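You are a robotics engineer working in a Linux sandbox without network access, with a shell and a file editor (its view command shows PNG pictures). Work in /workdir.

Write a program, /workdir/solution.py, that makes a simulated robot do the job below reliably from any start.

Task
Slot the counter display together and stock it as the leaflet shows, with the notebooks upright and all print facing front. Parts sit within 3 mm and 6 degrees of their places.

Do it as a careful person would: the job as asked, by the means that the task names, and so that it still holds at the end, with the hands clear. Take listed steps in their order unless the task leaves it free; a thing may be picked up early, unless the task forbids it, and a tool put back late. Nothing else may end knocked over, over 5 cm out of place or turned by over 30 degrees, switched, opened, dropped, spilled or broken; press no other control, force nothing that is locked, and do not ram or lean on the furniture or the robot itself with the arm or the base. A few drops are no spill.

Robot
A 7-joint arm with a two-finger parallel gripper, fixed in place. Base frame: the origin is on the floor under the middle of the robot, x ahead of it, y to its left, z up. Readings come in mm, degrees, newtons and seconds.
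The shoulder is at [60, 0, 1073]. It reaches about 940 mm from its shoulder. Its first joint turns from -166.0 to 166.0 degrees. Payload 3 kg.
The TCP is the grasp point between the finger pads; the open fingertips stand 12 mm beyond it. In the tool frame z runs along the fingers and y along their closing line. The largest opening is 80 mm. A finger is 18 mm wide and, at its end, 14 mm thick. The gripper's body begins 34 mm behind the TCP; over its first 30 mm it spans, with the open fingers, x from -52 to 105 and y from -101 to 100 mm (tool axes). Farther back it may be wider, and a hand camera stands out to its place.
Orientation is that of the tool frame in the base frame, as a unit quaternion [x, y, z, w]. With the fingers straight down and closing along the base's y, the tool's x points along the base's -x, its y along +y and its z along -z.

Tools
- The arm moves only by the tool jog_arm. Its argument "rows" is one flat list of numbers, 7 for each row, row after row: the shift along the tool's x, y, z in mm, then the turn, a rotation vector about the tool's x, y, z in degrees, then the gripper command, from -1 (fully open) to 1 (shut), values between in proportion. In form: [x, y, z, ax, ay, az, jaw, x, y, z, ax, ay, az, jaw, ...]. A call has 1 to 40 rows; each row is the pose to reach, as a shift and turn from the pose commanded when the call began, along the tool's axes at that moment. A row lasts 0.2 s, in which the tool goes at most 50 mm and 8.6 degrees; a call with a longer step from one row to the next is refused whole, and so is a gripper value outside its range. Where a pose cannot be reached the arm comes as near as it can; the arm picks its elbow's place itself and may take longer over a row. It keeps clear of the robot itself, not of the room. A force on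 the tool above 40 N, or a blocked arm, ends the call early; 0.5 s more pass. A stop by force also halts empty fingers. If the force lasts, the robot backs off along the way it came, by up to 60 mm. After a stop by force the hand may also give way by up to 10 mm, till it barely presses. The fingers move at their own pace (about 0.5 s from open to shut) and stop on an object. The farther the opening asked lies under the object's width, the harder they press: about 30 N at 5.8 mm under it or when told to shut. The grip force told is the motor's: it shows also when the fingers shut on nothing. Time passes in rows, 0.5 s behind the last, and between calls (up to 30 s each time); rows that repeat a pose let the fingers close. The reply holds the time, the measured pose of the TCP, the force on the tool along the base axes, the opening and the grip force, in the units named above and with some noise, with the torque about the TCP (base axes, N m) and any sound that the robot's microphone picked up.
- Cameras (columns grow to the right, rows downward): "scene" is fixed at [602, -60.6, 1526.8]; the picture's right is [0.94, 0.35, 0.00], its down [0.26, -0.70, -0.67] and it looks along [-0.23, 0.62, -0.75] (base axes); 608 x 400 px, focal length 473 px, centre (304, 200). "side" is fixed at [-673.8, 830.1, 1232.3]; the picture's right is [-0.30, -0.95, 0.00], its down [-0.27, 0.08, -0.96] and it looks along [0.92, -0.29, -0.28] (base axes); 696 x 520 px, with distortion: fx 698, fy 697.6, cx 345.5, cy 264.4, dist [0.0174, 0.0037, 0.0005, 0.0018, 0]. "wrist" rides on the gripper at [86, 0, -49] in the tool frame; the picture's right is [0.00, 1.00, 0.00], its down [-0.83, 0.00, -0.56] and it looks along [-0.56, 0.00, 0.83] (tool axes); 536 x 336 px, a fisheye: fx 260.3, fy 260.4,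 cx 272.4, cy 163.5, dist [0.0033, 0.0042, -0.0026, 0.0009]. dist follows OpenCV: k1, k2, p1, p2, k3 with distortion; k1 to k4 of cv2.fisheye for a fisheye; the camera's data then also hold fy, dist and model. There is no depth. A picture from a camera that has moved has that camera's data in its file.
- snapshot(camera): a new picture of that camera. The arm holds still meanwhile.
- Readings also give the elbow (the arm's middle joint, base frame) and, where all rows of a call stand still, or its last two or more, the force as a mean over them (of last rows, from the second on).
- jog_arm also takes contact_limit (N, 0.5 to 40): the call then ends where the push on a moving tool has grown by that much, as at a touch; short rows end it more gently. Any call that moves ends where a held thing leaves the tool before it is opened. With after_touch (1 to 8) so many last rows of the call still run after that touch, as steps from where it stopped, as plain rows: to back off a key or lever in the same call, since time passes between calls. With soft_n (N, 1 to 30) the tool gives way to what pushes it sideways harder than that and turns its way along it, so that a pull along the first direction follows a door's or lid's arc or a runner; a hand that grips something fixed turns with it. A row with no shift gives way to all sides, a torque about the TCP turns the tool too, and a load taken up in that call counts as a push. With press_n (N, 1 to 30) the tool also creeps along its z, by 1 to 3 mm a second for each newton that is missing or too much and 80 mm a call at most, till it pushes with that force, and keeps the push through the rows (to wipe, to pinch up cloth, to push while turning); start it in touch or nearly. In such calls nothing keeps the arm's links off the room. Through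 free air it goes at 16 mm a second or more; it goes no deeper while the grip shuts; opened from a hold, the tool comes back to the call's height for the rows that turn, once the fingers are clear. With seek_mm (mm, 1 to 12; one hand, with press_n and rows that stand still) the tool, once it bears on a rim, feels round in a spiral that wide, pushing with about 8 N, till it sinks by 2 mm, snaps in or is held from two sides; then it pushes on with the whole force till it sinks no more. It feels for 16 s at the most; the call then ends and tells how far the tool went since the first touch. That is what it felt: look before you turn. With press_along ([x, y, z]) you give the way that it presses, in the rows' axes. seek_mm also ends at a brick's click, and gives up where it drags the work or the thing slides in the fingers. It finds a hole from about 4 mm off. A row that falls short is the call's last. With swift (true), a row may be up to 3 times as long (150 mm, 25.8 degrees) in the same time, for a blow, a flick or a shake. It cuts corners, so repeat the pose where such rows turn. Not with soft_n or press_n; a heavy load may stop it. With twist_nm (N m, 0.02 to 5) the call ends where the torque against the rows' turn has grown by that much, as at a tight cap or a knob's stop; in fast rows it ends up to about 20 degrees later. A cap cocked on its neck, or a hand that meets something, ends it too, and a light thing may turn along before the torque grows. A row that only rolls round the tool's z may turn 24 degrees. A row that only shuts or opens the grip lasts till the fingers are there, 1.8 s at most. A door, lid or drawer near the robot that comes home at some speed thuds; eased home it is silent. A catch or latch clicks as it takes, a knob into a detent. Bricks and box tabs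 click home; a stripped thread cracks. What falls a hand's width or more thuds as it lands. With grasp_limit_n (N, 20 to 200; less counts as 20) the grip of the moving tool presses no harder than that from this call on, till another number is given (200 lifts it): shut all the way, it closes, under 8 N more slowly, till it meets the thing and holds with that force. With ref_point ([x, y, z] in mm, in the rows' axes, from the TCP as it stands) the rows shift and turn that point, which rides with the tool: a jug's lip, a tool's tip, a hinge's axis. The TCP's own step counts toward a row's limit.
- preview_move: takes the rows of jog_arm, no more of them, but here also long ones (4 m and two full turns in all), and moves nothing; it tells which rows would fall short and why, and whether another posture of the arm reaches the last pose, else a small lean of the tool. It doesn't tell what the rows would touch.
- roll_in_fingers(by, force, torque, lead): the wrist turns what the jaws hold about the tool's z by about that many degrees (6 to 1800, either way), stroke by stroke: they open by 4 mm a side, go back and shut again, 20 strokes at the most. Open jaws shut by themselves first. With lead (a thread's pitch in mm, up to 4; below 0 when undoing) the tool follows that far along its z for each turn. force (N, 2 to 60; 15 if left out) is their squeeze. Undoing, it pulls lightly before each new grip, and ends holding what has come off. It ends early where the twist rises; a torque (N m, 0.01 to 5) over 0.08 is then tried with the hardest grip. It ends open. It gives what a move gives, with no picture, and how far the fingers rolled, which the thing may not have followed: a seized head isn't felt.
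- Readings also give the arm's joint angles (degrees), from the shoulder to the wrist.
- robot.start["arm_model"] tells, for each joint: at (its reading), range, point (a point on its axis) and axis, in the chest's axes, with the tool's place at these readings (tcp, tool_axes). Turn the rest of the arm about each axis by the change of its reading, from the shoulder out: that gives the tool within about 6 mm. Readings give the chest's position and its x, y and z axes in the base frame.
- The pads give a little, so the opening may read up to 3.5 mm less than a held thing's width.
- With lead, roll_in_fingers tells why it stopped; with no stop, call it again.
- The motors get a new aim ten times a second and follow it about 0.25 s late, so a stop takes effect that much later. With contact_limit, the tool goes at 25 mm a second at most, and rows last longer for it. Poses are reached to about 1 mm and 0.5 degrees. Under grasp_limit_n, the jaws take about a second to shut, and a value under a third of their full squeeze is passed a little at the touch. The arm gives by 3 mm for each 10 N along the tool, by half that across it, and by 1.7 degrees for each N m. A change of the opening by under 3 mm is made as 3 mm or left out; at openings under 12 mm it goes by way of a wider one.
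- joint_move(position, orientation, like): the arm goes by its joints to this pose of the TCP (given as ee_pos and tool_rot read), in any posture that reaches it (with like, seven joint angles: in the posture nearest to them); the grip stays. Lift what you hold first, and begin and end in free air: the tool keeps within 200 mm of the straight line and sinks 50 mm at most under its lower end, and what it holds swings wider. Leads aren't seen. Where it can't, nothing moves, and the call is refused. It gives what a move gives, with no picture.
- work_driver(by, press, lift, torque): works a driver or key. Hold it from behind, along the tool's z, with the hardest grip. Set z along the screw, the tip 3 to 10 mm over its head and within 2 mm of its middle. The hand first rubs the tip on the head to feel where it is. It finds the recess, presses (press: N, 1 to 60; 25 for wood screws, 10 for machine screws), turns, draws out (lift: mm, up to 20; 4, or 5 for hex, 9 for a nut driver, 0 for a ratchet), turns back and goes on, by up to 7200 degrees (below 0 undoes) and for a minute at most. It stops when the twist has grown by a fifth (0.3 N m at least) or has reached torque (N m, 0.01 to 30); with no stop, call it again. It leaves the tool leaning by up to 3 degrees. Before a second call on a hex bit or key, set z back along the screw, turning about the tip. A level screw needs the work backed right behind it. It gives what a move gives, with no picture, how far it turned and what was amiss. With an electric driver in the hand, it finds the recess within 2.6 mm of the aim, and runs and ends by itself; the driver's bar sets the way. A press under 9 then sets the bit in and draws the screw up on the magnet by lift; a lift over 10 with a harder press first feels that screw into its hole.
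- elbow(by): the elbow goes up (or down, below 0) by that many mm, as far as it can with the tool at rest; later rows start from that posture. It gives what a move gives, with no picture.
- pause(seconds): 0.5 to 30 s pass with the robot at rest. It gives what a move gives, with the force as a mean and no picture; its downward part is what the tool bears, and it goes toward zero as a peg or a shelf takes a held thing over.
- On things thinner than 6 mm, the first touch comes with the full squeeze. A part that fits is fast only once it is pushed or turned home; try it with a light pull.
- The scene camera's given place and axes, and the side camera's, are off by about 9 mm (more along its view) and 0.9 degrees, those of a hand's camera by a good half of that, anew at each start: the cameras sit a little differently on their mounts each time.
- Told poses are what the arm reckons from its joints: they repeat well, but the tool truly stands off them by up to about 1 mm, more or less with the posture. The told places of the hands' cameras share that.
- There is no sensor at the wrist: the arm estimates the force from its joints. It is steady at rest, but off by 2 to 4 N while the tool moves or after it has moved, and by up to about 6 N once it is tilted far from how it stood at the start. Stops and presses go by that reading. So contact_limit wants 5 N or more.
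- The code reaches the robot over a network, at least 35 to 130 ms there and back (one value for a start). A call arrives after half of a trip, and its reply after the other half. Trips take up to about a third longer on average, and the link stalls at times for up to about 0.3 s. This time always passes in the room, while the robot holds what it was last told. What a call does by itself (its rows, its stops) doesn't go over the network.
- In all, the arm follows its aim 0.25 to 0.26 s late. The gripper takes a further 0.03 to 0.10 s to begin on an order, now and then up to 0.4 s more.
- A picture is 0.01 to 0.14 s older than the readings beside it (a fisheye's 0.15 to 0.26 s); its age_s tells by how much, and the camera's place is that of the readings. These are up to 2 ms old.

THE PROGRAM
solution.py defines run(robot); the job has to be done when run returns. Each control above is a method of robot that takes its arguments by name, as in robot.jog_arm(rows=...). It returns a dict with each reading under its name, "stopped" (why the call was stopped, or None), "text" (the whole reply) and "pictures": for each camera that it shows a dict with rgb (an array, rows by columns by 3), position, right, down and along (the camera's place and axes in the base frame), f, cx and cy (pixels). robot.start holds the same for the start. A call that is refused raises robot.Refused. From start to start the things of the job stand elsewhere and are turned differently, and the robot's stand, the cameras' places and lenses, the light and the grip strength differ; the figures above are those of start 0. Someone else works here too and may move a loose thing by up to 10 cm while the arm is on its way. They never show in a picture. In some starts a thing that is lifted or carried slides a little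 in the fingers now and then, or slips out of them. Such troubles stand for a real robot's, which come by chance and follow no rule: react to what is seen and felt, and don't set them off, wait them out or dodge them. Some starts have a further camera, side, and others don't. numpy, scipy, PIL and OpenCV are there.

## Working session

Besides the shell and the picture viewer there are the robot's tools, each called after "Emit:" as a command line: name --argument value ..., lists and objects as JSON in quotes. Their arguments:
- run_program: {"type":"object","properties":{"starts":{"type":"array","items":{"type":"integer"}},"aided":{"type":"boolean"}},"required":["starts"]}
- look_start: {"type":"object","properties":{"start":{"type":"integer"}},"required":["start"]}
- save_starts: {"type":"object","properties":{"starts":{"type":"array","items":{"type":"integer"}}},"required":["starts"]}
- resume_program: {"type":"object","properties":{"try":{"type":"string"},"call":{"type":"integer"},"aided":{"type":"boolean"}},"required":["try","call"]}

Start 0 reads:
t: 0.0
ee_pos: [65.5, 460.6, 1081.6]
tool_rot: [-0.001, 1.0, 0.0, 0.001]
wrist_force: [0.0, 0.0, 0.0]
ft_torque: [0.0, 0.0, 0.0]
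opening: 80.0
grasp_force: 0.1
joint angles: [63.7, -16.9, 24.1, 133.8, 7.6, 61.9, 83.2]
elbow: [21.0, -3.0, 1397.0]
chest position: [-0.1, -0.1, 1072.9]
chest axes: [[1.0, 0.0, 0.0], [0.0, 1.0, 0.0], [0.0, 0.0, 1.0]]
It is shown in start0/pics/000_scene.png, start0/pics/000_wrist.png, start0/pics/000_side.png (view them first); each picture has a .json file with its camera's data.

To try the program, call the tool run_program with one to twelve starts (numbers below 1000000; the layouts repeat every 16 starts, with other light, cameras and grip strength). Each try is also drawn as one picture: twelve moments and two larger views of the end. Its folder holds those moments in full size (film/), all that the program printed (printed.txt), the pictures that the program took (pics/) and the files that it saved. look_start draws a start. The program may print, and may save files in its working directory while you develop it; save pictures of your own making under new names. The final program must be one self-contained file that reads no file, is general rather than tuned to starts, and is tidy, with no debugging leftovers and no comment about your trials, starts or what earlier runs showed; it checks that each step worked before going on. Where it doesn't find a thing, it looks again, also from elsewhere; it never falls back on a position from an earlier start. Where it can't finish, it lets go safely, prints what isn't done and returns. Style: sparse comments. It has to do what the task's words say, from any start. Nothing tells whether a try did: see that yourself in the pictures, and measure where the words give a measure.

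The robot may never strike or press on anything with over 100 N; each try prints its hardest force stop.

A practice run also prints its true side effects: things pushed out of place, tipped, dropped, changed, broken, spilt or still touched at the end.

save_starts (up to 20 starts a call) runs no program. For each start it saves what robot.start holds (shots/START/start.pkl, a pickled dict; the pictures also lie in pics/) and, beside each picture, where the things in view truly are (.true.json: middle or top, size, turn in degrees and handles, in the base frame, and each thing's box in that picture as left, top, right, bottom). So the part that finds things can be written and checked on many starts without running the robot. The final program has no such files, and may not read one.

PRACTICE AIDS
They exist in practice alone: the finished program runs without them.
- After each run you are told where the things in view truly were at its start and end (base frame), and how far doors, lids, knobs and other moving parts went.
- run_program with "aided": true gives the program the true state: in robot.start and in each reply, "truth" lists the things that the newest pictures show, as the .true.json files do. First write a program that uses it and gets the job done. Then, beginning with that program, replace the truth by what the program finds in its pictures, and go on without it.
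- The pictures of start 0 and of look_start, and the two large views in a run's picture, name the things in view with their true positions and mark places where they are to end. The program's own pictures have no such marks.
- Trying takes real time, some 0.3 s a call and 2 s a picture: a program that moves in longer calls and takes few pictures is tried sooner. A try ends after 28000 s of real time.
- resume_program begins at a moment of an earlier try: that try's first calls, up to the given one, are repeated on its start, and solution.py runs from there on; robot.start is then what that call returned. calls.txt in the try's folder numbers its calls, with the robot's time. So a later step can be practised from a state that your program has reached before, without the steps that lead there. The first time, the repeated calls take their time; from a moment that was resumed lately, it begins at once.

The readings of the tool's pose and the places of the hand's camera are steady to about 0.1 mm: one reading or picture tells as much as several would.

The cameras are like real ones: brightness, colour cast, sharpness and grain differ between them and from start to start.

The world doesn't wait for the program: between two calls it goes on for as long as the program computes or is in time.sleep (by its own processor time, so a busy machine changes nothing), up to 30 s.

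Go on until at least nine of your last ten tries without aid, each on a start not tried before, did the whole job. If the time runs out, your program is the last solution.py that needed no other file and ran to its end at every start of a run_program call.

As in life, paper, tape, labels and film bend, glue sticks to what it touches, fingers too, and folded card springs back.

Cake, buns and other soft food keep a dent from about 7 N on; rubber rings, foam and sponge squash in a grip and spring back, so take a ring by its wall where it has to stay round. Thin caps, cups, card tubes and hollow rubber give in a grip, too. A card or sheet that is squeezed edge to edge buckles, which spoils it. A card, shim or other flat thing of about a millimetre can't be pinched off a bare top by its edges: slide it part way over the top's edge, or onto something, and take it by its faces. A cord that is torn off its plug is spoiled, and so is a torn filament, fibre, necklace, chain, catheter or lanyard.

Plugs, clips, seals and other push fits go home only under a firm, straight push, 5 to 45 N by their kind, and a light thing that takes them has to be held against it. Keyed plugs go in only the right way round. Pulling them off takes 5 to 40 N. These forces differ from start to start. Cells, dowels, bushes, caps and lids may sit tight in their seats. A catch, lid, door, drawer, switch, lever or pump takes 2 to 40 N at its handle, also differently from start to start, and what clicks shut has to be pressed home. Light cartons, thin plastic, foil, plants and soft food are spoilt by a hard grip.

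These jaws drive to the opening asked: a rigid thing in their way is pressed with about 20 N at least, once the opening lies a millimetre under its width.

```bash
cd /workdir; ls -laR . | head -50; for f in start0/pics/*.json; do echo $f; cat $f; echo; done; nproc; free -g; python3 -V
```

```text
.:
total 16
drwxr-xr-x  4 agent agent 4096 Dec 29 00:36 .
drwxr-xr-x 22 root  root  4096 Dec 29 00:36 ..
drwxr-xr-x  2 agent agent 4096 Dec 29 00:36 pics
drwxr-xr-x  3 agent agent 4096 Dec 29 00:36 start0

./pics:
total 8
drwxr-xr-x 2 agent agent 4096 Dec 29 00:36 .
drwxr-xr-x 4 agent agent 4096 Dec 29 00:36 ..

./start0:
total 12
drwxr-xr-x 3 agent agent 4096 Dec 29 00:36 .
drwxr-xr-x 4 agent agent 4096 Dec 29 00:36 ..
drwxr-xr-x 2 agent agent 4096 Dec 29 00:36 pics

./start0/pics:
total 1164
drwxr-xr-x 2 agent agent   4096 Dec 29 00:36 .
drwxr-xr-x 3 agent agent   4096 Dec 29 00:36 ..
-rw-r--r-- 1 agent agent    194 Jan  1  1970 000_scene.json
-rw-r--r-- 1 agent agent 345496 Jan  1  1970 000_scene.png
-rw-r--r-- 1 agent agent    274 Jan  1  1970 000_side.json
-rw-r--r-- 1 agent agent 543163 Jan  1  1970 000_side.png
-rw-r--r-- 1 agent agent    269 Jan  1  1970 000_wrist.json
-rw-r--r-- 1 agent agent 276161 Jan  1  1970 000_wrist.png
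start0/pics/000_scene.json
{"position": [602.0, -60.6, 1526.8], "right": [0.9356, 0.353, 0.0], "down": [0.2636, -0.6986, -0.6652], "along": [-0.2348, 0.6224, -0.7466], "f": 473.1, "cx": 304.0, "cy": 200.0, "age_s": 0.083}
start0/pics/000_side.json
{"position": [-673.8, 830.1, 1232.3], "right": [-0.2986, -0.9544, 0.0], "down": [-0.2706, 0.0847, -0.959], "along": [0.9152, -0.2864, -0.2836], "f": 698.0, "cx": 345.5, "cy": 264.4, "fy": 697.6, "dist": [0.0174, 0.0037, 0.0005, 0.0018, 0], "model": "radial", "age_s": 0.072}
start0/pics/000_wrist.json
{"position": [-20.9, 459.7, 1130.9], "right": [-0.0008, 1.0, 0.0003], "down": [0.8264, 0.0004, 0.5631], "along": [0.5631, 0.0006, -0.8264], "f": 260.3, "cx": 272.4, "cy": 163.5, "fy": 260.4, "dist": [0.0033, 0.0042, -0.0026, 0.0009], "model": "fisheye", "age_s": 0.178}
2
               total        used        free      shared  buff/cache   available
Mem:               3           0           3           0           0           3
Swap:              0           0           0
Python 3.13.15
```

View /workdir/start0/pics/000_scene.png

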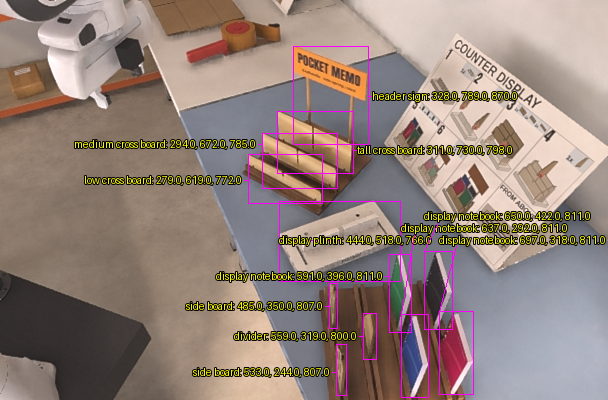

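View /workdir/start0/pics/000_wrist.png

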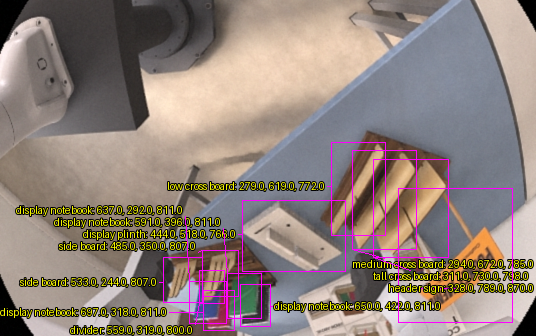

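View /workdir/start0/pics/000_side.png

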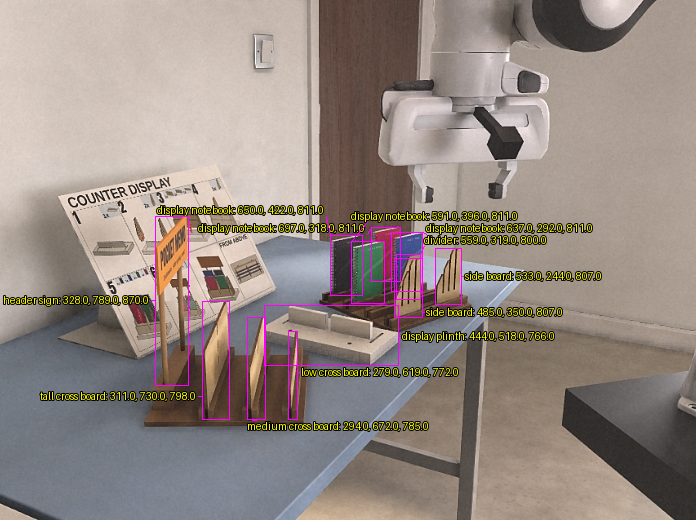

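Emit:
save_starts --starts '[0,1,2,3,4,5,6,7,8,9,10,11,12,13,14,15]'

```text
shots/0: start.pkl, pics/000_scene.true.json, pics/000_wrist.true.json, pics/000_side.true.json
shots/1: start.pkl, pics/000_scene.true.json, pics/000_wrist.true.json, pics/000_side.true.json
shots/2: start.pkl, pics/000_scene.true.json, pics/000_wrist.true.json, pics/000_side.true.json
shots/3: start.pkl, pics/000_scene.true.json, pics/000_wrist.true.json, pics/000_side.true.json
shots/4: start.pkl, pics/000_scene.true.json, pics/000_wrist.true.json, pics/000_side.true.json
shots/5: start.pkl, pics/000_scene.true.json, pics/000_wrist.true.json, pics/000_side.true.json
shots/6: start.pkl, pics/000_scene.true.json, pics/000_wrist.true.json, pics/000_side.true.json
shots/7: start.pkl, pics/000_scene.true.json, pics/000_wrist.true.json, pics/000_side.true.json
shots/8: start.pkl, pics/000_scene.true.json, pics/000_wrist.true.json, pics/000_side.true.json
shots/9: start.pkl, pics/000_scene.true.json, pics/000_wrist.true.json, pics/000_side.true.json
shots/10: start.pkl, pics/000_scene.true.json, pics/000_wrist.true.json, pics/000_side.true.json
shots/11: start.pkl, pics/000_scene.true.json, pics/000_wrist.true.json, pics/000_side.true.json
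shots/12: start.pkl, pics/000_scene.true.json, pics/000_wrist.true.json, pics/000_side.true.json
shots/13: start.pkl, pics/000_scene.true.json, pics/000_wrist.true.json, pics/000_side.true.json
shots/14: start.pkl, pics/000_scene.true.json, pics/000_wrist.true.json, pics/000_side.true.json
shots/15: start.pkl, pics/000_scene.true.json, pics/000_wrist.true.json, pics/000_side.true.json
```

```bash
cd /workdir; ls -R shots/0 shots/1; cat shots/0/pics/000_scene.true.json; echo; python3 -c "
import pickle
d=pickle.load(open('shots/0/start.pkl','rb'))
for k,v in d.items():
    if k=='pictures':
        for c,p in v.items():
            print(c,{a:(b if a!='rgb' else b.shape) for a,b in p.items()})
    else: print(k,v)
"; pip list 2>/dev/null; which gcc g++ cc
```

```text
shots/0:
pics
start.pkl

shots/0/pics:
000_scene.json
000_scene.png
000_scene.true.json
000_side.json
000_side.png
000_side.true.json
000_wrist.json
000_wrist.png
000_wrist.true.json

shots/1:
pics
start.pkl

shots/1/pics:
000_scene.json
000_scene.png
000_scene.true.json
000_side.json
000_side.png
000_side.true.json
000_wrist.json
000_wrist.png
000_wrist.true.json
{"time_s": 0.0, "things": [{"name": "display plinth", "centre": [444.0, 518.0, 766.0], "size": [224.0, 110.0, 52.0], "yaw": 45.0, "tilt": 0, "foot_top_z": [740.0, 792.0], "box": [279, 201, 400, 281]}, {"name": "side board", "centre": [485.0, 350.0, 807.0], "size": [68.0, 4.0, 118.0], "yaw": -66.0, "tilt": 0, "foot_top_z": [748.0, 866.0], "box": [329, 283, 337, 328]}, {"name": "side board", "centre": [533.0, 244.0, 807.0], "size": [68.0, 4.0, 118.0], "yaw": -66.0, "tilt": 0, "foot_top_z": [748.0, 866.0], "box": [336, 344, 346, 395]}, {"name": "low cross board", "centre": [279.0, 619.0, 772.0], "size": [208.0, 4.0, 48.0], "yaw": -16.0, "tilt": 0, "foot_top_z":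 [748.0, 796.0], "box": [248, 154, 322, 203]}, {"name": "medium cross board", "centre": [294.0, 672.0, 785.0], "size": [208.0, 4.0, 74.0], "yaw": -16.0, "tilt": 0, "foot_top_z": [748.0, 822.0], "box": [262, 133, 337, 188]}, {"name": "tall cross board", "centre": [311.0, 730.0, 798.0], "size": [208.0, 4.0, 100.0], "yaw": -16.0, "tilt": 0, "foot_top_z": [748.0, 848.0], "box": [277, 111, 353, 173]}, {"name": "divider", "centre": [559.0, 319.0, 800.0], "size": [60.0, 4.0, 105.0], "yaw": -66.0, "tilt": 0, "foot_top_z": [748.0, 853.0], "box": [363, 313, 376, 359]}, {"name": "display notebook", "centre": [697.0, 318.0, 811.0], "size": [81.0, 10.0, 127.0], "yaw": -66.0, "tilt": 0, "foot_top_z": [748.0, 875.0], "box": [439, 311, 473, 394]}, {"name": "display notebook", "centre": [591.0, 396.0, 811.0], "size": [81.0, 10.0, 127.0], "yaw": -66.0, "tilt": 0, "foot_top_z": [748.0, 875.0], "box": [389, 254, 411, 332]}, {"name": "display notebook", "centre": [637.0, 292.0, 811.0], "size": [81.0, 10.0, 127.0], "yaw": -66.0, "tilt": 0, "foot_top_z": [748.0, 875.0], "box": [401, 314, 428, 397]}, {"name": "display notebook", "centre": [650.0, 422.0, 811.0], "size": [81.0, 10.0, 127.0], "yaw": -66.0, "tilt": 0, "foot_top_z": [748.0, 875.0], "box": [424, 251, 452, 329]}, {"name": "header sign", "centre": [328.0, 789.0, 870.0], "size": [190.0, 11.0, 244.0], "yaw": -16.0, "tilt": 1, "foot_top_z": [748.0, 992.0], "box": [293, 46, 368, 144]}]}
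stopped None
text t: 0.0
ee_pos: [65.5, 460.6, 1081.6]
tool_rot: [-0.001, 1.0, 0.0, 0.001]
wrist_force: [0.0, 0.0, 0.0]
ft_torque: [0.0, 0.0, 0.0]
opening: 80.0
grasp_force: 0.1
joint angles: [63.7, -16.9, 24.1, 133.8, 7.6, 61.9, 83.2]
elbow: [21.0, -3.0, 1397.0]
chest position: [-0.1, -0.1, 1072.9]
chest axes: [[1.0, 0.0, 0.0], [0.0, 1.0, 0.0], [0.0, 0.0, 1.0]]
t 0.0
ee_pos [65.5, 460.6, 1081.6]
tool_rot [-0.001, 1.0, 0.0, 0.001]
wrist_force [0.0, 0.0, 0.0]
ft_torque [0.0, 0.0, 0.0]
opening 80.0
grasp_force 0.1
joint angles [63.7, -16.9, 24.1, 133.8, 7.6, 61.9, 83.2]
elbow [21.0, -3.0, 1397.0]
chest position [-0.1, -0.1, 1072.9]
chest axes [[1.0, 0.0, 0.0], [0.0, 1.0, 0.0], [0.0, 0.0, 1.0]]
scene {'position': array([ 602. ,  -60.6, 1526.8]), 'right': array([0.9356, 0.353 , 0.    ]), 'down': array([ 0.2636, -0.6986, -0.6652]), 'along': array([-0.2348,  0.6224, -0.7466]), 'f': 473.1, 'cx': 304.0, 'cy': 200.0, 'age_s': 0.083, 'rgb': (400, 608, 3)}
wrist {'position': array([ -20.9,  459.7, 1130.9]), 'right': array([-8.e-04,  1.e+00,  3.e-04]), 'down': array([8.264e-01, 4.000e-04, 5.631e-01]), 'along': array([ 5.631e-01,  6.000e-04, -8.264e-01]), 'f': 260.3, 'cx': 272.4, 'cy': 163.5, 'fy': 260.4, 'dist': array([ 0.0033,  0.0042, -0.0026,  0.0009]), 'model': 'fisheye', 'age_s': 0.178, 'rgb': (336, 536, 3)}
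side {'position': array([-673.8,  830.1, 1232.3]), 'right': array([-0.2986, -0.9544,  0.    ]), 'down': array([-0.2706,  0.0847, -0.959 ]), 'along': array([ 0.9152, -0.2864, -0.2836]), 'f': 698.0, 'cx': 345.5, 'cy': 264.4, 'fy': 697.6, 'dist': array([0.0174, 0.0037, 0.0005, 0.0018, 0.    ]), 'model': 'radial', 'age_s': 0.072, 'rgb': (520, 696, 3)}
arm_model {'at': [63.69, -16.88, 24.1, 133.77, 7.64, 61.92, 83.18], 'range': [[-164.0, 164.0], [-99.0, 99.0], [-164.0, 164.0], [6.0, 174.0], [-164.0, 164.0], [-33.0, 179.0], [-209.0, 119.0]], 'point': [[60.0, 0.0, 0.0], [60.0, 0.0, 0.0], [19.3, -82.3, 302.4], [21.1, -2.7, 324.3], [54.7, 373.2, 215.7], [54.7, 373.2, 215.7], [65.2, 460.6, 108.7]], 'axis': [[0.0, 0.0, 1.0], [-0.8964, 0.4433, 0.0], [-0.1287, -0.2603, 0.9569], [-0.9915, 0.0545, -0.1186], [0.1044, 0.8762, -0.4706], [-0.9931, 0.1176, -0.0013], [0.0013, 0.0, -1.0]], 'slides': [False, False, False, False, False, False, False], 'tcp': [65.3, 460.6, 8.7], 'tool_axes': [[-1.0, -0.0012, -0.0013], [-0.0012, 1.0, 0.0], [0.0013, 0.0, -1.0]]}which: no gcc in (/usr/local/sbin:/usr/local/bin:/usr/sbin:/usr/bin:/sbin:/bin)
which: no g++ in (/usr/local/sbin:/usr/local/bin:/usr/sbin:/usr/bin:/sbin:/bin)
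which: no cc in (/usr/local/sbin:/usr/local/bin:/usr/sbin:/usr/bin:/sbin:/bin)
```

```bash
cd /workdir; mkdir -p tmp; cat > tmp/ls.py <<'E'
import pickle,json,numpy as np
from PIL import Image
for s in range(16):
    d=pickle.load(open(f'shots/{s}/start.pkl','rb'))
    print('==',s,d['ee_pos'],d['tool_rot'],d['joint angles'],d['chest position'],{c:(p['rgb'].shape[:2],round(p['f']),p.get('model'),np.round(p['position']).tolist()) for c,p in d['pictures'].items()})
    th={}
    for c in d['pictures']:
        for t in json.load(open(f'shots/{s}/pics/000_{c}.true.json'))['things']:
            th[(t['name'],tuple(t['centre']))]=t
    for k,t in sorted(th.items()):
        print('  ',t['name'],t['centre'],t['size'],t['yaw'],t['tilt'],t['foot_top_z'], {a:b for a,b in t.items() if a not in('name','centre','size','yaw','tilt','foot_top_z','box')} or '')
E
python3 tmp/ls.py; python3 -c "
import cv2,scipy,numpy,PIL;print(cv2.__version__,scipy.__version__,numpy.__version__,PIL.__version__)"; python3 -c "help('modules')" 2>/dev/null | tr -s ' \n' ' ' | head -c 5000
```

```text
== 0 [65.5, 460.6, 1081.6] [-0.001, 1.0, 0.0, 0.001] [63.7, -16.9, 24.1, 133.8, 7.6, 61.9, 83.2] [-0.1, -0.1, 1072.9] {'scene': ((400, 608), 473, None, [602.0, -61.0, 1527.0]), 'wrist': ((336, 536), 260, 'fisheye', [-21.0, 460.0, 1131.0]), 'side': ((520, 696), 698, 'radial', [-674.0, 830.0, 1232.0])}
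   display notebook [591.0, 396.0, 811.0] [81.0, 10.0, 127.0] -66.0 0 [748.0, 875.0] 
   display notebook [637.0, 292.0, 811.0] [81.0, 10.0, 127.0] -66.0 0 [748.0, 875.0] 
   display notebook [650.0, 422.0, 811.0] [81.0, 10.0, 127.0] -66.0 0 [748.0, 875.0] 
   display notebook [697.0, 318.0, 811.0] [81.0, 10.0, 127.0] -66.0 0 [748.0, 875.0] 
   display plinth [444.0, 518.0, 766.0] [224.0, 110.0, 52.0] 45.0 0 [740.0, 792.0] 
   divider [559.0, 319.0, 800.0] [60.0, 4.0, 105.0] -66.0 0 [748.0, 853.0] 
   header sign [328.0, 789.0, 870.0] [190.0, 11.0, 244.0] -16.0 1 [748.0, 992.0] 
   low cross board [279.0, 619.0, 772.0] [208.0, 4.0, 48.0] -16.0 0 [748.0, 796.0] 
   medium cross board [294.0, 672.0, 785.0] [208.0, 4.0, 74.0] -16.0 0 [748.0, 822.0] 
   side board [485.0, 350.0, 807.0] [68.0, 4.0, 118.0] -66.0 0 [748.0, 866.0] 
   side board [533.0, 244.0, 807.0] [68.0, 4.0, 118.0] -66.0 0 [748.0, 866.0] 
   tall cross board [311.0, 730.0, 798.0] [208.0, 4.0, 100.0] -16.0 0 [748.0, 848.0] 
== 1 [227.4, 464.2, 1019.6] [0.0, 1.0, 0.0, 0.0] [68.6, -5.7, 1.5, 133.3, 0.2, 52.4, 70.0] [0.0, -0.1, 1073.1] {'scene': ((400, 608), 499, None, [654.0, -316.0, 1384.0]), 'wrist': ((336, 536), 260, 'fisheye', [142.0, 464.0, 1069.0]), 'side': ((520, 696), 691, 'radial', [-380.0, 800.0, 1146.0])}
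   board holder [194.0, 631.0, 760.0] [224.0, 220.0, 40.0] -56.0 0 [740.0, 780.0] 
   display notebook [589.0, 250.0, 811.0] [81.0, 10.0, 127.0] -54.0 0 [748.0, 875.0] 
   display notebook [642.0, 288.0, 811.0] [81.0, 10.0, 127.0] -54.0 0 [748.0, 875.0] 
   display notebook [655.0, 157.0, 811.0] [81.0, 10.0, 127.0] -54.0 0 [748.0, 875.0] 
   display notebook [708.0, 195.0, 811.0] [81.0, 10.0, 127.0] -54.0 0 [748.0, 875.0] 
   display plinth [445.0, 381.0, 766.0] [224.0, 110.0, 52.0] 32.0 0 [740.0, 792.0] 
   divider [573.0, 168.0, 800.0] [60.0, 4.0, 105.0] -54.0 0 [748.0, 853.0] 
   header sign [265.0, 679.0, 870.0] [190.0, 11.0, 244.0] -56.0 1 [748.0, 992.0] 
   low cross board [119.0, 580.0, 772.0] [208.0, 4.0, 48.0] -56.0 0 [748.0, 796.0] 
   medium cross board [165.0, 611.0, 785.0] [208.0, 4.0, 74.0] -56.0 0 [748.0, 822.0] 
   side board [495.0, 183.0, 807.0] [68.0, 4.0, 118.0] -54.0 0 [748.0, 866.0] 
   side board [563.0, 89.0, 807.0] [68.0, 4.0, 118.0] -54.0 0 [748.0, 866.0] 
   tall cross board [215.0, 645.0, 798.0] [208.0, 4.0, 100.0] -56.0 0 [748.0, 848.0] 
== 2 [401.3, 162.2, 1089.0] [-0.002, 1.0, -0.001, -0.001] [23.2, -31.0, 2.1, 146.4, 1.2, 64.7, 24.3] [-0.2, -0.0, 1073.0] {'scene': ((400, 608), 524, None, [459.0, 907.0, 1879.0]), 'wrist': ((336, 536), 260, 'fisheye', [315.0, 163.0, 1138.0]), 'side': ((520, 696), 698, 'radial', [-26.0, -753.0, 1413.0])}
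   display notebook [655.0, -188.0, 811.0] [81.0, 10.0, 127.0] -106.0 0 [748.0, 875.0] 
   display notebook [686.0, -78.0, 811.0] [81.0, 10.0, 127.0] -106.0 0 [748.0, 875.0] 
   display notebook [717.0, -206.0, 811.0] [81.0, 10.0, 127.0] -106.0 0 [748.0, 875.0] 
   display notebook [749.0, -96.0, 811.0] [81.0, 10.0, 127.0] -106.0 0 [748.0, 875.0] 
   display plinth [665.0, 171.0, 766.0] [224.0, 110.0, 52.0] -77.0 0 [740.0, 792.0] 
   divider [613.0, -116.0, 800.0] [60.0, 4.0, 105.0] -106.0 0 [748.0, 853.0] 
   header sign [788.0, 422.0, 870.0] [190.0, 11.0, 244.0] -94.0 1 [748.0, 992.0] 
   low cross board [612.0, 435.0, 772.0] [208.0, 4.0, 48.0] -94.0 0 [748.0, 796.0] 
   medium cross board [667.0, 431.0, 785.0] [208.0, 4.0, 74.0] -94.0 0 [748.0, 822.0] 
   side board [544.0, -157.0, 807.0] [68.0, 4.0, 118.0] -106.0 0 [748.0, 866.0] 
   side board [576.0, -45.0, 807.0] [68.0, 4.0, 118.0] -106.0 0 [748.0, 866.0] 
   tall cross board [727.0, 427.0, 798.0] [208.0, 4.0, 100.0] -94.0 0 [748.0, 848.0] 
== 3 [525.2, -40.6, 998.3] [0.0, 1.0, 0.0, 0.0] [6.8, -8.4, -11.7, 139.6, -2.3, 48.6, -3.3] [0.0, 0.1, 1073.0] {'scene': ((400, 608), 485, None, [-316.0, 441.0, 1498.0]), 'wrist': ((336, 536), 260, 'fisheye', [440.0, -40.0, 1048.0]), 'side': ((520, 696), 648, 'radial', [966.0, -274.0, 1191.0])}
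   display notebook [697.0, 356.0, 811.0] [81.0, 10.0, 127.0] -42.0 0 [748.0, 875.0] 
   display notebook [740.0, 404.0, 811.0] [81.0, 10.0, 127.0] -42.0 0 [748.0, 875.0] 
   display notebook [781.0, 279.0, 811.0] [81.0, 10.0, 127.0] -42.0 0 [748.0, 875.0] 
   display notebook [825.0, 327.0, 811.0] [81.0, 10.0, 127.0] -42.0 0 [748.0, 875.0] 
   display plinth [556.0, 527.0, 766.0] [224.0, 110.0, 52.0] 120.0 0 [740.0, 792.0] 
   divider [698.0, 273.0, 800.0] [60.0, 4.0, 105.0] -42.0 0 [748.0, 853.0] 
   header sign [337.0, 807.0, 870.0] [190.0, 11.0, 244.0] -16.0 1 [748.0, 992.0] 
   low cross board [289.0, 637.0, 772.0] [208.0, 4.0, 48.0] -16.0 0 [748.0, 796.0] 
   medium cross board [304.0, 690.0, 785.0] [208.0, 4.0, 74.0] -16.0 0 [748.0, 822.0] 
   side board [618.0, 272.0, 807.0] [68.0, 4.0, 118.0] -42.0 0 [748.0, 866.0] 
   side board [704.0, 194.0, 807.0] [68.0, 4.0, 118.0] -42.0 0 [748.0, 866.0] 
   tall cross board [320.0, 747.0, 798.0] [208.0, 4.0, 100.0] -16.0 0 [748.0, 848.0] 
== 4 [432.6, 219.6, 996.5] [0.0, 1.0, 0.0, 0.0] [29.9, -13.9, 0.6, 146.0, 0.2, 48.0, 30.4] [-0.0, -0.1, 1073.0] {'scene': ((400, 608), 396, None, [-343.0, 662.0, 1492.0]), 'wrist': ((336, 536), 260, 'fisheye', [347.0, 219.0, 1046.0]), 'side': ((520, 696), 698, 'radial', [-612.0, 1260.0, 1175.0])}
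   book holder [613.0, 313.0, 752.0] [224.0, 220.0, 24.0] -53.0 0 [740.0, 764.0] 
   display notebook [599.0, 374.0, 811.0] [81.0, 10.0, 127.0] -53.0 0 [748.0, 875.0] 
   display notebook [651.0, 413.0, 811.0] [81.0, 10.0, 127.0] -53.0 0 [748.0, 875.0] 
   display notebook [668.0, 283.0, 811.0] [81.0, 10.0, 127.0] -53.0 0 [748.0, 875.0] 
   display notebook [719.0, 322.0, 811.0] [81.0, 10.0, 127.0] -53.0 0 [748.0, 875.0] 
   display plinth [352.0, 520.0, 766.0] [224.0, 110.0, 52.0] -138.0 0 [740.0, 792.0] 
   divider [585.0, 292.0, 800.0] [60.0, 4.0, 105.0] -53.0 0 [748.0, 853.0] 
   header sign [219.0, 776.0, 870.0] [190.0, 11.0, 244.0] -50.0 1 [748.0, 992.0] 
   low cross board [83.0, 663.0, 772.0] [208.0, 4.0, 48.0] -50.0 0 [748.0, 796.0] 
   medium cross board [125.0, 698.0, 785.0] [208.0, 4.0, 74.0] -50.0 0 [748.0, 822.0] 
   side board [506.0, 305.0, 807.0] [68.0, 4.0, 118.0] -53.0 0 [748.0, 866.0] 
   side board [576.0, 213.0, 807.0] [68.0, 4.0, 118.0] -53.0 0 [748.0, 866.0] 
   tall cross board [171.0, 736.0, 798.0] [208.0, 4.0, 100.0] -50.0 0 [748.0, 848.0] 
== 5 [194.5, 451.9, 1023.8] [0.0, 1.0, 0.0, 0.0] [72.8, -9.6, 0.6, 137.1, 0.1, 52.6, 73.3] [-0.0, -0.0, 1073.0] {'scene': ((400, 608), 430, None, [534.0, -239.0, 1504.0]), 'wrist': ((336, 536), 260, 'fisheye', [109.0, 452.0, 1073.0]), 'side': ((520, 696), 628, 'radial', [-502.0, 700.0, 1088.0])}
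   board holder [169.0, 689.0, 760.0] [224.0, 220.0, 40.0] -9.0 0 [740.0, 780.0] 
   display notebook [557.0, 246.0, 811.0] [81.0, 10.0, 127.0] -45.0 0 [748.0, 875.0] 
   display notebook [602.0, 292.0, 811.0] [81.0, 10.0, 127.0] -45.0 0 [748.0, 875.0] 
   display notebook [637.0, 166.0, 811.0] [81.0, 10.0, 127.0] -45.0 0 [748.0, 875.0] 
   display notebook [683.0, 212.0, 811.0] [81.0, 10.0, 127.0] -45.0 0 [748.0, 875.0] 
   display plinth [433.0, 454.0, 766.0] [224.0, 110.0, 52.0] -129.0 0 [740.0, 792.0] 
   divider [555.0, 163.0, 800.0] [60.0, 4.0, 105.0] -45.0 0 [748.0, 853.0] 
   header sign [183.0, 775.0, 870.0] [190.0, 11.0, 244.0] -9.0 1 [748.0, 992.0] 
   low cross board [155.0, 600.0, 772.0] [208.0, 4.0, 48.0] -9.0 0 [748.0, 796.0] 
   medium cross board [164.0, 655.0, 785.0] [208.0, 4.0, 74.0] -9.0 0 [748.0, 822.0] 
   side board [475.0, 165.0, 807.0] [68.0, 4.0, 118.0] -45.0 0 [748.0, 866.0] 
   side board [557.0, 84.0, 807.0] [68.0, 4.0, 118.0] -45.0 0 [748.0, 866.0] 
   tall cross board [173.0, 714.0, 798.0] [208.0, 4.0, 100.0] -9.0 0 [748.0, 848.0] 
== 6 [134.7, 396.6, 995.3] [0.0, 1.0, 0.0, 0.0] [77.8, -18.9, 1.5, 151.0, 0.6, 47.9, 78.8] [0.2, -0.1, 1073.1] {'scene': ((400, 608), 550, None, [277.0, -74.0, 1528.0]), 'wrist': ((336, 536), 260, 'fisheye', [49.0, 396.0, 1045.0]), 'side': ((520, 696), 698, 'radial', [423.0, -635.0, 1224.0])}
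   display notebook [602.0, 432.0, 811.0] [81.0, 10.0, 127.0] -40.0 0 [748.0, 875.0] 
   display notebook [644.0, 482.0, 811.0] [81.0, 10.0, 127.0] -40.0 0 [748.0, 875.0] 
   display notebook [690.0, 359.0, 811.0] [81.0, 10.0, 127.0] -40.0 0 [748.0, 875.0] 
   display notebook [731.0, 409.0, 811.0] [81.0, 10.0, 127.0] -40.0 0 [748.0, 875.0] 
   display plinth [435.0, 553.0, 766.0] [224.0, 110.0, 52.0] -97.0 0 [740.0, 792.0] 
   divider [607.0, 349.0, 800.0] [60.0, 4.0, 105.0] -40.0 0 [748.0, 853.0] 
   header sign [269.0, 842.0, 870.0] [190.0, 11.0, 244.0] -29.0 1 [748.0, 992.0] 
   low cross board [184.0, 687.0, 772.0] [208.0, 4.0, 48.0] -29.0 0 [748.0, 796.0] 
   medium cross board [211.0, 735.0, 785.0] [208.0, 4.0, 74.0] -29.0 0 [748.0, 822.0] 
   side board [528.0, 344.0, 807.0] [68.0, 4.0, 118.0] -40.0 0 [748.0, 866.0] 
   side board [617.0, 270.0, 807.0] [68.0, 4.0, 118.0] -40.0 0 [748.0, 866.0] 
   tall cross board [240.0, 788.0, 798.0] [208.0, 4.0, 100.0] -29.0 0 [748.0, 848.0] 
== 7 [447.5, 116.9, 1013.3] [0.001, 1.0, 0.002, 0.0] [15.3, -20.5, 1.4, 149.6, 0.9, 51.0, 16.2] [-0.0, -0.1, 1072.9] {'scene': ((400, 608), 391, None, [-246.0, 575.0, 1518.0]), 'wrist': ((336, 536), 260, 'fisheye', [361.0, 116.0, 1063.0]), 'side': ((520, 696), 698, 'radial', [-1108.0, 733.0, 1486.0])}
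   book holder [636.0, 320.0, 752.0] [224.0, 220.0, 24.0] -30.0 0 [740.0, 764.0] 
   display notebook [599.0, 370.0, 811.0] [81.0, 10.0, 127.0] -30.0 0 [748.0, 875.0] 
   display notebook [631.0, 427.0, 811.0] [81.0, 10.0, 127.0] -30.0 0 [748.0, 875.0] 
   display notebook [698.0, 314.0, 811.0] [81.0, 10.0, 127.0] -30.0 0 [748.0, 875.0] 
   display notebook [730.0, 370.0, 811.0] [81.0, 10.0, 127.0] -30.0 0 [748.0, 875.0] 
   display plinth [448.0, 466.0, 766.0] [224.0, 110.0, 52.0] 36.0 0 [740.0, 792.0] 
   divider [619.0, 290.0, 800.0] [60.0, 4.0, 105.0] -30.0 0 [748.0, 853.0] 
   header sign [326.0, 744.0, 870.0] [190.0, 11.0, 244.0] -70.0 1 [748.0, 992.0] 
   low cross board [160.0, 683.0, 772.0] [208.0, 4.0, 48.0] -70.0 0 [748.0, 796.0] 
   medium cross board [211.0, 702.0, 785.0] [208.0, 4.0, 74.0] -70.0 0 [748.0, 822.0] 
   side board [541.0, 271.0, 807.0] [68.0, 4.0, 118.0] -30.0 0 [748.0, 866.0] 
   side board [642.0, 213.0, 807.0] [68.0, 4.0, 118.0] -30.0 0 [748.0, 866.0] 
   tall cross board [268.0, 723.0, 798.0] [208.0, 4.0, 100.0] -70.0 0 [748.0, 848.0] 
== 8 [225.0, 315.6, 1040.1] [0.0, 1.0, 0.001, 0.0] [62.3, -32.5, 0.0, 155.0, 0.1, 57.4, 62.4] [0.1, 0.0, 1073.1] {'scene': ((400, 608), 397, None, [-230.0, 799.0, 1570.0]), 'wrist': ((336, 536), 260, 'fisheye', [140.0, 316.0, 1089.0]), 'side': ((520, 696), 698, 'radial', [686.0, -545.0, 1324.0])}
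   book holder [415.0, 319.0, 752.0] [224.0, 220.0, 24.0] -45.0 0 [740.0, 764.0] 
   display notebook [392.0, 376.0, 811.0] [81.0, 10.0, 127.0] -45.0 0 [748.0, 875.0] 
   display notebook [438.0, 423.0, 811.0] [81.0, 10.0, 127.0] -45.0 0 [748.0, 875.0] 
   display notebook [473.0, 296.0, 811.0] [81.0, 10.0, 127.0] -45.0 0 [748.0, 875.0] 
   display notebook [519.0, 342.0, 811.0] [81.0, 10.0, 127.0] -45.0 0 [748.0, 875.0] 
   display plinth [316.0, 533.0, 766.0] [224.0, 110.0, 52.0] 51.0 0 [740.0, 792.0] 
   divider [391.0, 294.0, 800.0] [60.0, 4.0, 105.0] -45.0 0 [748.0, 853.0] 
   header sign [174.0, 787.0, 870.0] [190.0, 11.0, 244.0] -37.0 1 [748.0, 992.0] 
   low cross board [68.0, 645.0, 772.0] [208.0, 4.0, 48.0] -37.0 0 [748.0, 796.0] 
   medium cross board [101.0, 689.0, 785.0] [208.0, 4.0, 74.0] -37.0 0 [748.0, 822.0] 
   side board [311.0, 296.0, 807.0] [68.0, 4.0, 118.0] -45.0 0 [748.0, 866.0] 
   side board [393.0, 214.0, 807.0] [68.0, 4.0, 118.0] -45.0 0 [748.0, 866.0] 
   tall cross board [137.0, 737.0, 798.0] [208.0, 4.0, 100.0] -37.0 0 [748.0, 848.0] 
== 9 [76.8, 549.6, 992.0] [-0.001, 1.0, 0.0, 0.0] [88.2, 5.6, 0.0, 123.8, 0.0, 50.6, 88.2] [-0.1, 0.1, 1073.1] {'scene': ((400, 608), 454, None, [803.0, -171.0, 1442.0]), 'wrist': ((336, 536), 260, 'fisheye', [-10.0, 550.0, 1041.0]), 'side': ((520, 696), 698, 'radial', [944.0, -1009.0, 1537.0])}
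   board holder [129.0, 635.0, 760.0] [224.0, 220.0, 40.0] -55.0 0 [740.0, 780.0] 
   display notebook [594.0, 292.0, 811.0] [81.0, 10.0, 127.0] -75.0 0 [748.0, 875.0] 
   display notebook [623.0, 182.0, 811.0] [81.0, 10.0, 127.0] -75.0 0 [748.0, 875.0] 
   display notebook [657.0, 309.0, 811.0] [81.0, 10.0, 127.0] -75.0 0 [748.0, 875.0] 
   display notebook [686.0, 198.0, 811.0] [81.0, 10.0, 127.0] -75.0 0 [748.0, 875.0] 
   display plinth [332.0, 398.0, 766.0] [224.0, 110.0, 52.0] -148.0 0 [740.0, 792.0] 
   divider [551.0, 222.0, 800.0] [60.0, 4.0, 105.0] -75.0 0 [748.0, 853.0] 
   header sign [200.0, 684.0, 870.0] [190.0, 11.0, 244.0] -55.0 1 [748.0, 992.0] 
   low cross board [55.0, 584.0, 772.0] [208.0, 4.0, 48.0] -55.0 0 [748.0, 796.0] 
   medium cross board [100.0, 615.0, 785.0] [208.0, 4.0, 74.0] -55.0 0 [748.0, 822.0] 
   side board [483.0, 264.0, 807.0] [68.0, 4.0, 118.0] -75.0 0 [748.0, 866.0] 
   side board [512.0, 152.0, 807.0] [68.0, 4.0, 118.0] -75.0 0 [748.0, 866.0] 
   tall cross board [149.0, 649.0, 798.0] [208.0, 4.0, 100.0] -55.0 0 [748.0, 848.0] 
== 10 [267.8, 336.9, 1018.5] [-0.001, 1.0, 0.001, 0.0] [57.3, -22.7, 1.0, 150.6, 0.5, 52.0, 57.8] [0.1, -0.0, 1073.0] {'scene': ((400, 608), 550, None, [722.0, -385.0, 1786.0]), 'wrist': ((336, 536), 260, 'fisheye', [181.0, 337.0, 1068.0]), 'side': ((520, 696), 617, 'radial', [516.0, -443.0, 1055.0])}
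   board holder [219.0, 653.0, 760.0] [224.0, 220.0, 40.0] -52.0 0 [740.0, 780.0] 
   book holder [591.0, 219.0, 752.0] [224.0, 220.0, 24.0] -32.0 0 [740.0, 764.0] 
   display notebook [556.0, 270.0, 811.0] [81.0, 10.0, 127.0] -32.0 0 [748.0, 875.0] 
   display notebook [591.0, 325.0, 811.0] [81.0, 10.0, 127.0] -32.0 0 [748.0, 875.0] 
   display notebook [652.0, 210.0, 811.0] [81.0, 10.0, 127.0] -32.0 0 [748.0, 875.0] 
   display notebook [687.0, 265.0, 811.0] [81.0, 10.0, 127.0] -32.0 0 [748.0, 875.0] 
   display plinth [381.0, 419.0, 766.0] [224.0, 110.0, 52.0] -154.0 0 [740.0, 792.0] 
   divider [572.0, 189.0, 800.0] [60.0, 4.0, 105.0] -32.0 0 [748.0, 853.0] 
   header sign [286.0, 707.0, 870.0] [190.0, 11.0, 244.0] -52.0 1 [748.0, 992.0] 
   low cross board [148.0, 597.0, 772.0] [208.0, 4.0, 48.0] -52.0 0 [748.0, 796.0] 
   medium cross board [191.0, 632.0, 785.0] [208.0, 4.0, 74.0] -52.0 0 [748.0, 822.0] 
   side board [494.0, 174.0, 807.0] [68.0, 4.0, 118.0] -32.0 0 [748.0, 866.0] 
   side board [592.0, 112.0, 807.0] [68.0, 4.0, 118.0] -32.0 0 [748.0, 866.0] 
   tall cross board [238.0, 669.0, 798.0] [208.0, 4.0, 100.0] -52.0 0 [748.0, 848.0] 
== 11 [412.3, 108.2, 1025.2] [0.0, 1.0, 0.0, -0.001] [16.2, -28.6, 0.8, 154.4, 0.5, 54.2, 16.7] [-0.2, -0.2, 1073.0] {'scene': ((400, 608), 550, None, [680.0, -280.0, 1970.0]), 'wrist': ((336, 536), 260, 'fisheye', [327.0, 108.0, 1074.0]), 'side': ((520, 696), 625, 'radial', [845.0, -385.0, 1066.0])}
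   display notebook [726.0, 349.0, 811.0] [81.0, 10.0, 127.0] -63.0 0 [748.0, 875.0] 
   display notebook [777.0, 247.0, 811.0] [81.0, 10.0, 127.0] -63.0 0 [748.0, 875.0] 
   display notebook [784.0, 378.0, 811.0] [81.0, 10.0, 127.0] -63.0 0 [748.0, 875.0] 
   display notebook [835.0, 276.0, 811.0] [81.0, 10.0, 127.0] -63.0 0 [748.0, 875.0] 
   display plinth [458.0, 564.0, 766.0] [224.0, 110.0, 52.0] -127.0 0 [740.0, 792.0] 
   divider [698.0, 271.0, 800.0] [60.0, 4.0, 105.0] -63.0 0 [748.0, 853.0] 
   header sign [255.0, 777.0, 870.0] [190.0, 11.0, 244.0] -33.0 1 [748.0, 992.0] 
   low cross board [158.0, 629.0, 772.0] [208.0, 4.0, 48.0] -33.0 0 [748.0, 796.0] 
   medium cross board [188.0, 675.0, 785.0] [208.0, 4.0, 74.0] -33.0 0 [748.0, 822.0] 
   side board [623.0, 298.0, 807.0] [68.0, 4.0, 118.0] -63.0 0 [748.0, 866.0] 
   side board [674.0, 195.0, 807.0] [68.0, 4.0, 118.0] -63.0 0 [748.0, 866.0] 
   tall cross board [221.0, 725.0, 798.0] [208.0, 4.0, 100.0] -33.0 0 [748.0, 848.0] 
== 12 [398.1, 210.0, 1083.9] [-0.001, 1.0, 0.0, 0.001] [31.4, -27.0, 0.4, 144.0, 0.1, 62.9, 31.7] [0.0, 0.0, 1072.8] {'scene': ((400, 608), 467, None, [1030.0, -105.0, 1392.0]), 'wrist': ((336, 536), 260, 'fisheye', [312.0, 209.0, 1133.0]), 'side': ((520, 696), 602, 'radial', [-336.0, 625.0, 1286.0])}
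   book holder [692.0, 229.0, 752.0] [224.0, 220.0, 24.0] -33.0 0 [740.0, 764.0] 
   display notebook [658.0, 281.0, 811.0] [81.0, 10.0, 127.0] -33.0 0 [748.0, 875.0] 
   display notebook [694.0, 336.0, 811.0] [81.0, 10.0, 127.0] -33.0 0 [748.0, 875.0] 
   display notebook [754.0, 219.0, 811.0] [81.0, 10.0, 127.0] -33.0 0 [748.0, 875.0] 
   display notebook [789.0, 273.0, 811.0] [81.0, 10.0, 127.0] -33.0 0 [748.0, 875.0] 
   display plinth [557.0, 563.0, 766.0] [224.0, 110.0, 52.0] 135.0 0 [740.0, 792.0] 
   divider [673.0, 200.0, 800.0] [60.0, 4.0, 105.0] -33.0 0 [748.0, 853.0] 
   header sign [378.0, 736.0, 870.0] [190.0, 11.0, 244.0] -57.0 1 [748.0, 992.0] 
   low cross board [229.0, 640.0, 772.0] [208.0, 4.0, 48.0] -57.0 0 [748.0, 796.0] 
   medium cross board [275.0, 670.0, 785.0] [208.0, 4.0, 74.0] -57.0 0 [748.0, 822.0] 
   side board [595.0, 185.0, 807.0] [68.0, 4.0, 118.0] -33.0 0 [748.0, 866.0] 
   side board [692.0, 122.0, 807.0] [68.0, 4.0, 118.0] -33.0 0 [748.0, 866.0] 
   tall cross board [326.0, 702.0, 798.0] [208.0, 4.0, 100.0] -57.0 0 [748.0, 848.0] 
== 13 [97.3, 426.6, 995.2] [0.0, 1.0, -0.001, 0.0] [73.1, -14.8, 11.8, 146.7, 4.1, 47.9, 81.9] [-0.0, -0.1, 1073.0] {'scene': ((400, 608), 460, None, [482.0, -145.0, 1617.0]), 'wrist': ((336, 536), 260, 'fisheye', [12.0, 427.0, 1044.0]), 'side': ((520, 696), 698, 'radial', [-436.0, 902.0, 1105.0])}
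   board holder [179.0, 742.0, 760.0] [224.0, 220.0, 40.0] -55.0 0 [740.0, 780.0] 
   display notebook [575.0, 317.0, 811.0] [81.0, 10.0, 127.0] -14.0 0 [748.0, 875.0] 
   display notebook [590.0, 380.0, 811.0] [81.0, 10.0, 127.0] -14.0 0 [748.0, 875.0] 
   display notebook [685.0, 289.0, 811.0] [81.0, 10.0, 127.0] -14.0 0 [748.0, 875.0] 
   display notebook [701.0, 353.0, 811.0] [81.0, 10.0, 127.0] -14.0 0 [748.0, 875.0] 
   display plinth [374.0, 469.0, 766.0] [224.0, 110.0, 52.0] 132.0 0 [740.0, 792.0] 
   divider [616.0, 245.0, 800.0] [60.0, 4.0, 105.0] -14.0 0 [748.0, 853.0] 
   header sign [250.0, 791.0, 870.0] [190.0, 11.0, 244.0] -55.0 1 [748.0, 992.0] 
   low cross board [105.0, 691.0, 772.0] [208.0, 4.0, 48.0] -55.0 0 [748.0, 796.0] 
   medium cross board [150.0, 722.0, 785.0] [208.0, 4.0, 74.0] -55.0 0 [748.0, 822.0] 
   side board [546.0, 205.0, 807.0] [68.0, 4.0, 118.0] -14.0 0 [748.0, 866.0] 
   side board [659.0, 178.0, 807.0] [68.0, 4.0, 118.0] -14.0 0 [748.0, 866.0] 
   tall cross board [200.0, 756.0, 798.0] [208.0, 4.0, 100.0] -55.0 0 [748.0, 848.0] 
== 14 [-24.9, 403.1, 1051.7] [-0.001, 1.0, 0.0, 0.0] [62.2, -28.1, 37.5, 144.3, 19.3, 60.1, 86.2] [-0.0, 0.0, 1072.9] {'scene': ((400, 608), 550, None, [599.0, -401.0, 1711.0]), 'wrist': ((336, 536), 260, 'fisheye', [-112.0, 402.0, 1101.0]), 'side': ((520, 696), 698, 'radial', [-731.0, 884.0, 1314.0])}
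   display notebook [469.0, 328.0, 811.0] [81.0, 10.0, 127.0] -34.0 0 [748.0, 875.0] 
   display notebook [505.0, 382.0, 811.0] [81.0, 10.0, 127.0] -34.0 0 [748.0, 875.0] 
   display notebook [563.0, 264.0, 811.0] [81.0, 10.0, 127.0] -34.0 0 [748.0, 875.0] 
   display notebook [600.0, 318.0, 811.0] [81.0, 10.0, 127.0] -34.0 0 [748.0, 875.0] 
   display plinth [322.0, 447.0, 766.0] [224.0, 110.0, 52.0] -139.0 0 [740.0, 792.0] 
   divider [482.0, 246.0, 800.0] [60.0, 4.0, 105.0] -34.0 0 [748.0, 853.0] 
   header sign [259.0, 755.0, 870.0] [190.0, 11.0, 244.0] -50.0 1 [748.0, 992.0] 
   low cross board [124.0, 641.0, 772.0] [208.0, 4.0, 48.0] -50.0 0 [748.0, 796.0] 
   medium cross board [166.0, 676.0, 785.0] [208.0, 4.0, 74.0] -50.0 0 [748.0, 822.0] 
   side board [404.0, 233.0, 807.0] [68.0, 4.0, 118.0] -34.0 0 [748.0, 866.0] 
   side board [500.0, 168.0, 807.0] [68.0, 4.0, 118.0] -34.0 0 [748.0, 866.0] 
   tall cross board [212.0, 715.0, 798.0] [208.0, 4.0, 100.0] -50.0 0 [748.0, 848.0] 
== 15 [402.8, 270.2, 1079.0] [0.0, 1.0, 0.0, 0.0] [35.9, -19.5, 2.1, 138.2, 0.8, 61.3, 37.5] [-0.0, -0.0, 1073.0] {'scene': ((400, 608), 369, None, [-217.0, 754.0, 1590.0]), 'wrist': ((336, 536), 260, 'fisheye', [317.0, 271.0, 1128.0]), 'side': ((520, 696), 674, 'radial', [600.0, -246.0, 1107.0])}
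   book holder [502.0, 345.0, 752.0] [224.0, 220.0, 24.0] -57.0 0 [740.0, 764.0] 
   display notebook [492.0, 406.0, 811.0] [81.0, 10.0, 127.0] -57.0 0 [748.0, 875.0] 
   display notebook [546.0, 442.0, 811.0] [81.0, 10.0, 127.0] -57.0 0 [748.0, 875.0] 
   display notebook [554.0, 311.0, 811.0] [81.0, 10.0, 127.0] -57.0 0 [748.0, 875.0] 
   display notebook [609.0, 347.0, 811.0] [81.0, 10.0, 127.0] -57.0 0 [748.0, 875.0] 
   display plinth [347.0, 524.0, 766.0] [224.0, 110.0, 52.0] -139.0 0 [740.0, 792.0] 
   divider [473.0, 326.0, 800.0] [60.0, 4.0, 105.0] -57.0 0 [748.0, 853.0] 
   header sign [191.0, 855.0, 870.0] [190.0, 11.0, 244.0] -42.0 1 [748.0, 992.0] 
   low cross board [73.0, 724.0, 772.0] [208.0, 4.0, 48.0] -42.0 0 [748.0, 796.0] 
   medium cross board [110.0, 765.0, 785.0] [208.0, 4.0, 74.0] -42.0 0 [748.0, 822.0] 
   side board [395.0, 344.0, 807.0] [68.0, 4.0, 118.0] -57.0 0 [748.0, 866.0] 
   side board [459.0, 247.0, 807.0] [68.0, 4.0, 118.0] -57.0 0 [748.0, 866.0] 
   tall cross board [150.0, 810.0, 798.0] [208.0, 4.0, 100.0] -42.0 0 [748.0, 848.0] 
4.12.0 1.16.1 2.3.5 12.3.0
 Please wait a moment while I gather a list of all available modules... OpenGL _stat fcntl readline PIL _statistics filecmp reprlib __future__ _string fileinput resource __hello__ _strptime fnmatch rlcompleter __phello__ _struct fractions robot_link _abc _suggestions fsspec runpy _aix_support _symtable ftplib sched _android_support _sysconfig functools scipy _apple_support _sysconfigdata__linux_x86_64-linux-gnu gc secrets _ast _testbuffer genericpath select _asyncio _testcapi getopt selectors _bisect _testclinic getpass shelve _blake2 _testclinic_limited gettext shlex _bz2 _testexternalinspection glfw shutil _codecs _testimportmultiple glob signal _codecs_cn _testinternalcapi graphlib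 site _codecs_hk _testlimitedcapi grp smtplib _codecs_iso2022 _testmultiphase gzip socket _codecs_jp _testsinglephase hashlib socketserver _codecs_kr _thread heapq sqlite3 _codecs_tw _threading_local hmac sre_compile _collections _tokenize html sre_constants _collections_abc _tracemalloc http sre_parse _colorize _typing idlelib ssl _compat_pickle _uuid imaplib stat _compression _warnings importlib statistics _contextvars _weakref importlib_resources string _csv _weakrefset inspect stringprep _ctypes _xxtestfuzz io struct _ctypes_test _zoneinfo ipaddress subprocess _curses abc itertools symtable _curses_panel absl json sys _datetime antigravity keyword sysconfig _dbm argparse linecache syslog _decimal array locale tabnanny _elementtree ast logging tarfile _functools asyncio lzma tempfile _gdbm atexit mailbox termios _hashlib base64 marshal test _heapq bdb math textwrap _imp binascii mimetypes this _interpchannels bisect mmap threading _interpqueues builtins modulefinder time _interpreters bz2 mujoco timeit _io cProfile multiprocessing tkinter _ios_support calendar netrc token _json cmath ntpath tokenize _locale cmd nturl2path tomllib _lsprof code numbers trace _lzma codecs numpy traceback _markupbase codeop opcode tracemalloc _md5 collections operator tty _multibytecodec colorsys optparse turtle _multiprocessing compileall os turtledemo _opcode concurrent pathlib types _opcode_metadata configparser pdb typing _operator contextlib pickle typing_extensions _osx_support contextvars pickletools unicodedata _pickle copy pkgutil unittest _posixshmem copyreg platform urllib _posixsubprocess csv plistlib uuid _py_abc ctypes poplib venv _pydatetime curses posix warnings _pydecimal cv2 posixpath wave _pyio dataclasses pprint weakref _pylong datetime profile webbrowser _pyrepl dbm pstats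 wsgiref _queue decimal pty xml _random difflib pwd xmlrpc _sha1 dis py_compile xxlimited _sha2 doctest pyclbr xxlimited_35 _sha3 email pydoc xxsubtype _signal encodings pydoc_data zipapp _sitebuiltins ensurepip pyexpat zipfile _socket enum queue zipimport _sqlite3 errno quopri zipp _sre etils random zlib _ssl faulthandler re zoneinfo Enter any module name to get more help. Or, type "modules spam" to search for modules whose name or summary contain the string "spam". 
```

```bash
cd /workdir; cat > tmp/mont.py <<'E'
import pickle,numpy as np,cv2
for cam in ['scene','wrist','side']:
    ims=[pickle.load(open(f'shots/{s}/start.pkl','rb'))['pictures'][cam]['rgb'] for s in range(16)]
    for h in range(2):
        m=np.vstack([np.hstack(ims[h*8+r*2:h*8+r*2+2]) for r in range(4)])
        cv2.imwrite(f'tmp/m_{cam}{h}.png',m[...,::-1])
E
python3 tmp/mont.py
```

```text
(no output)
```

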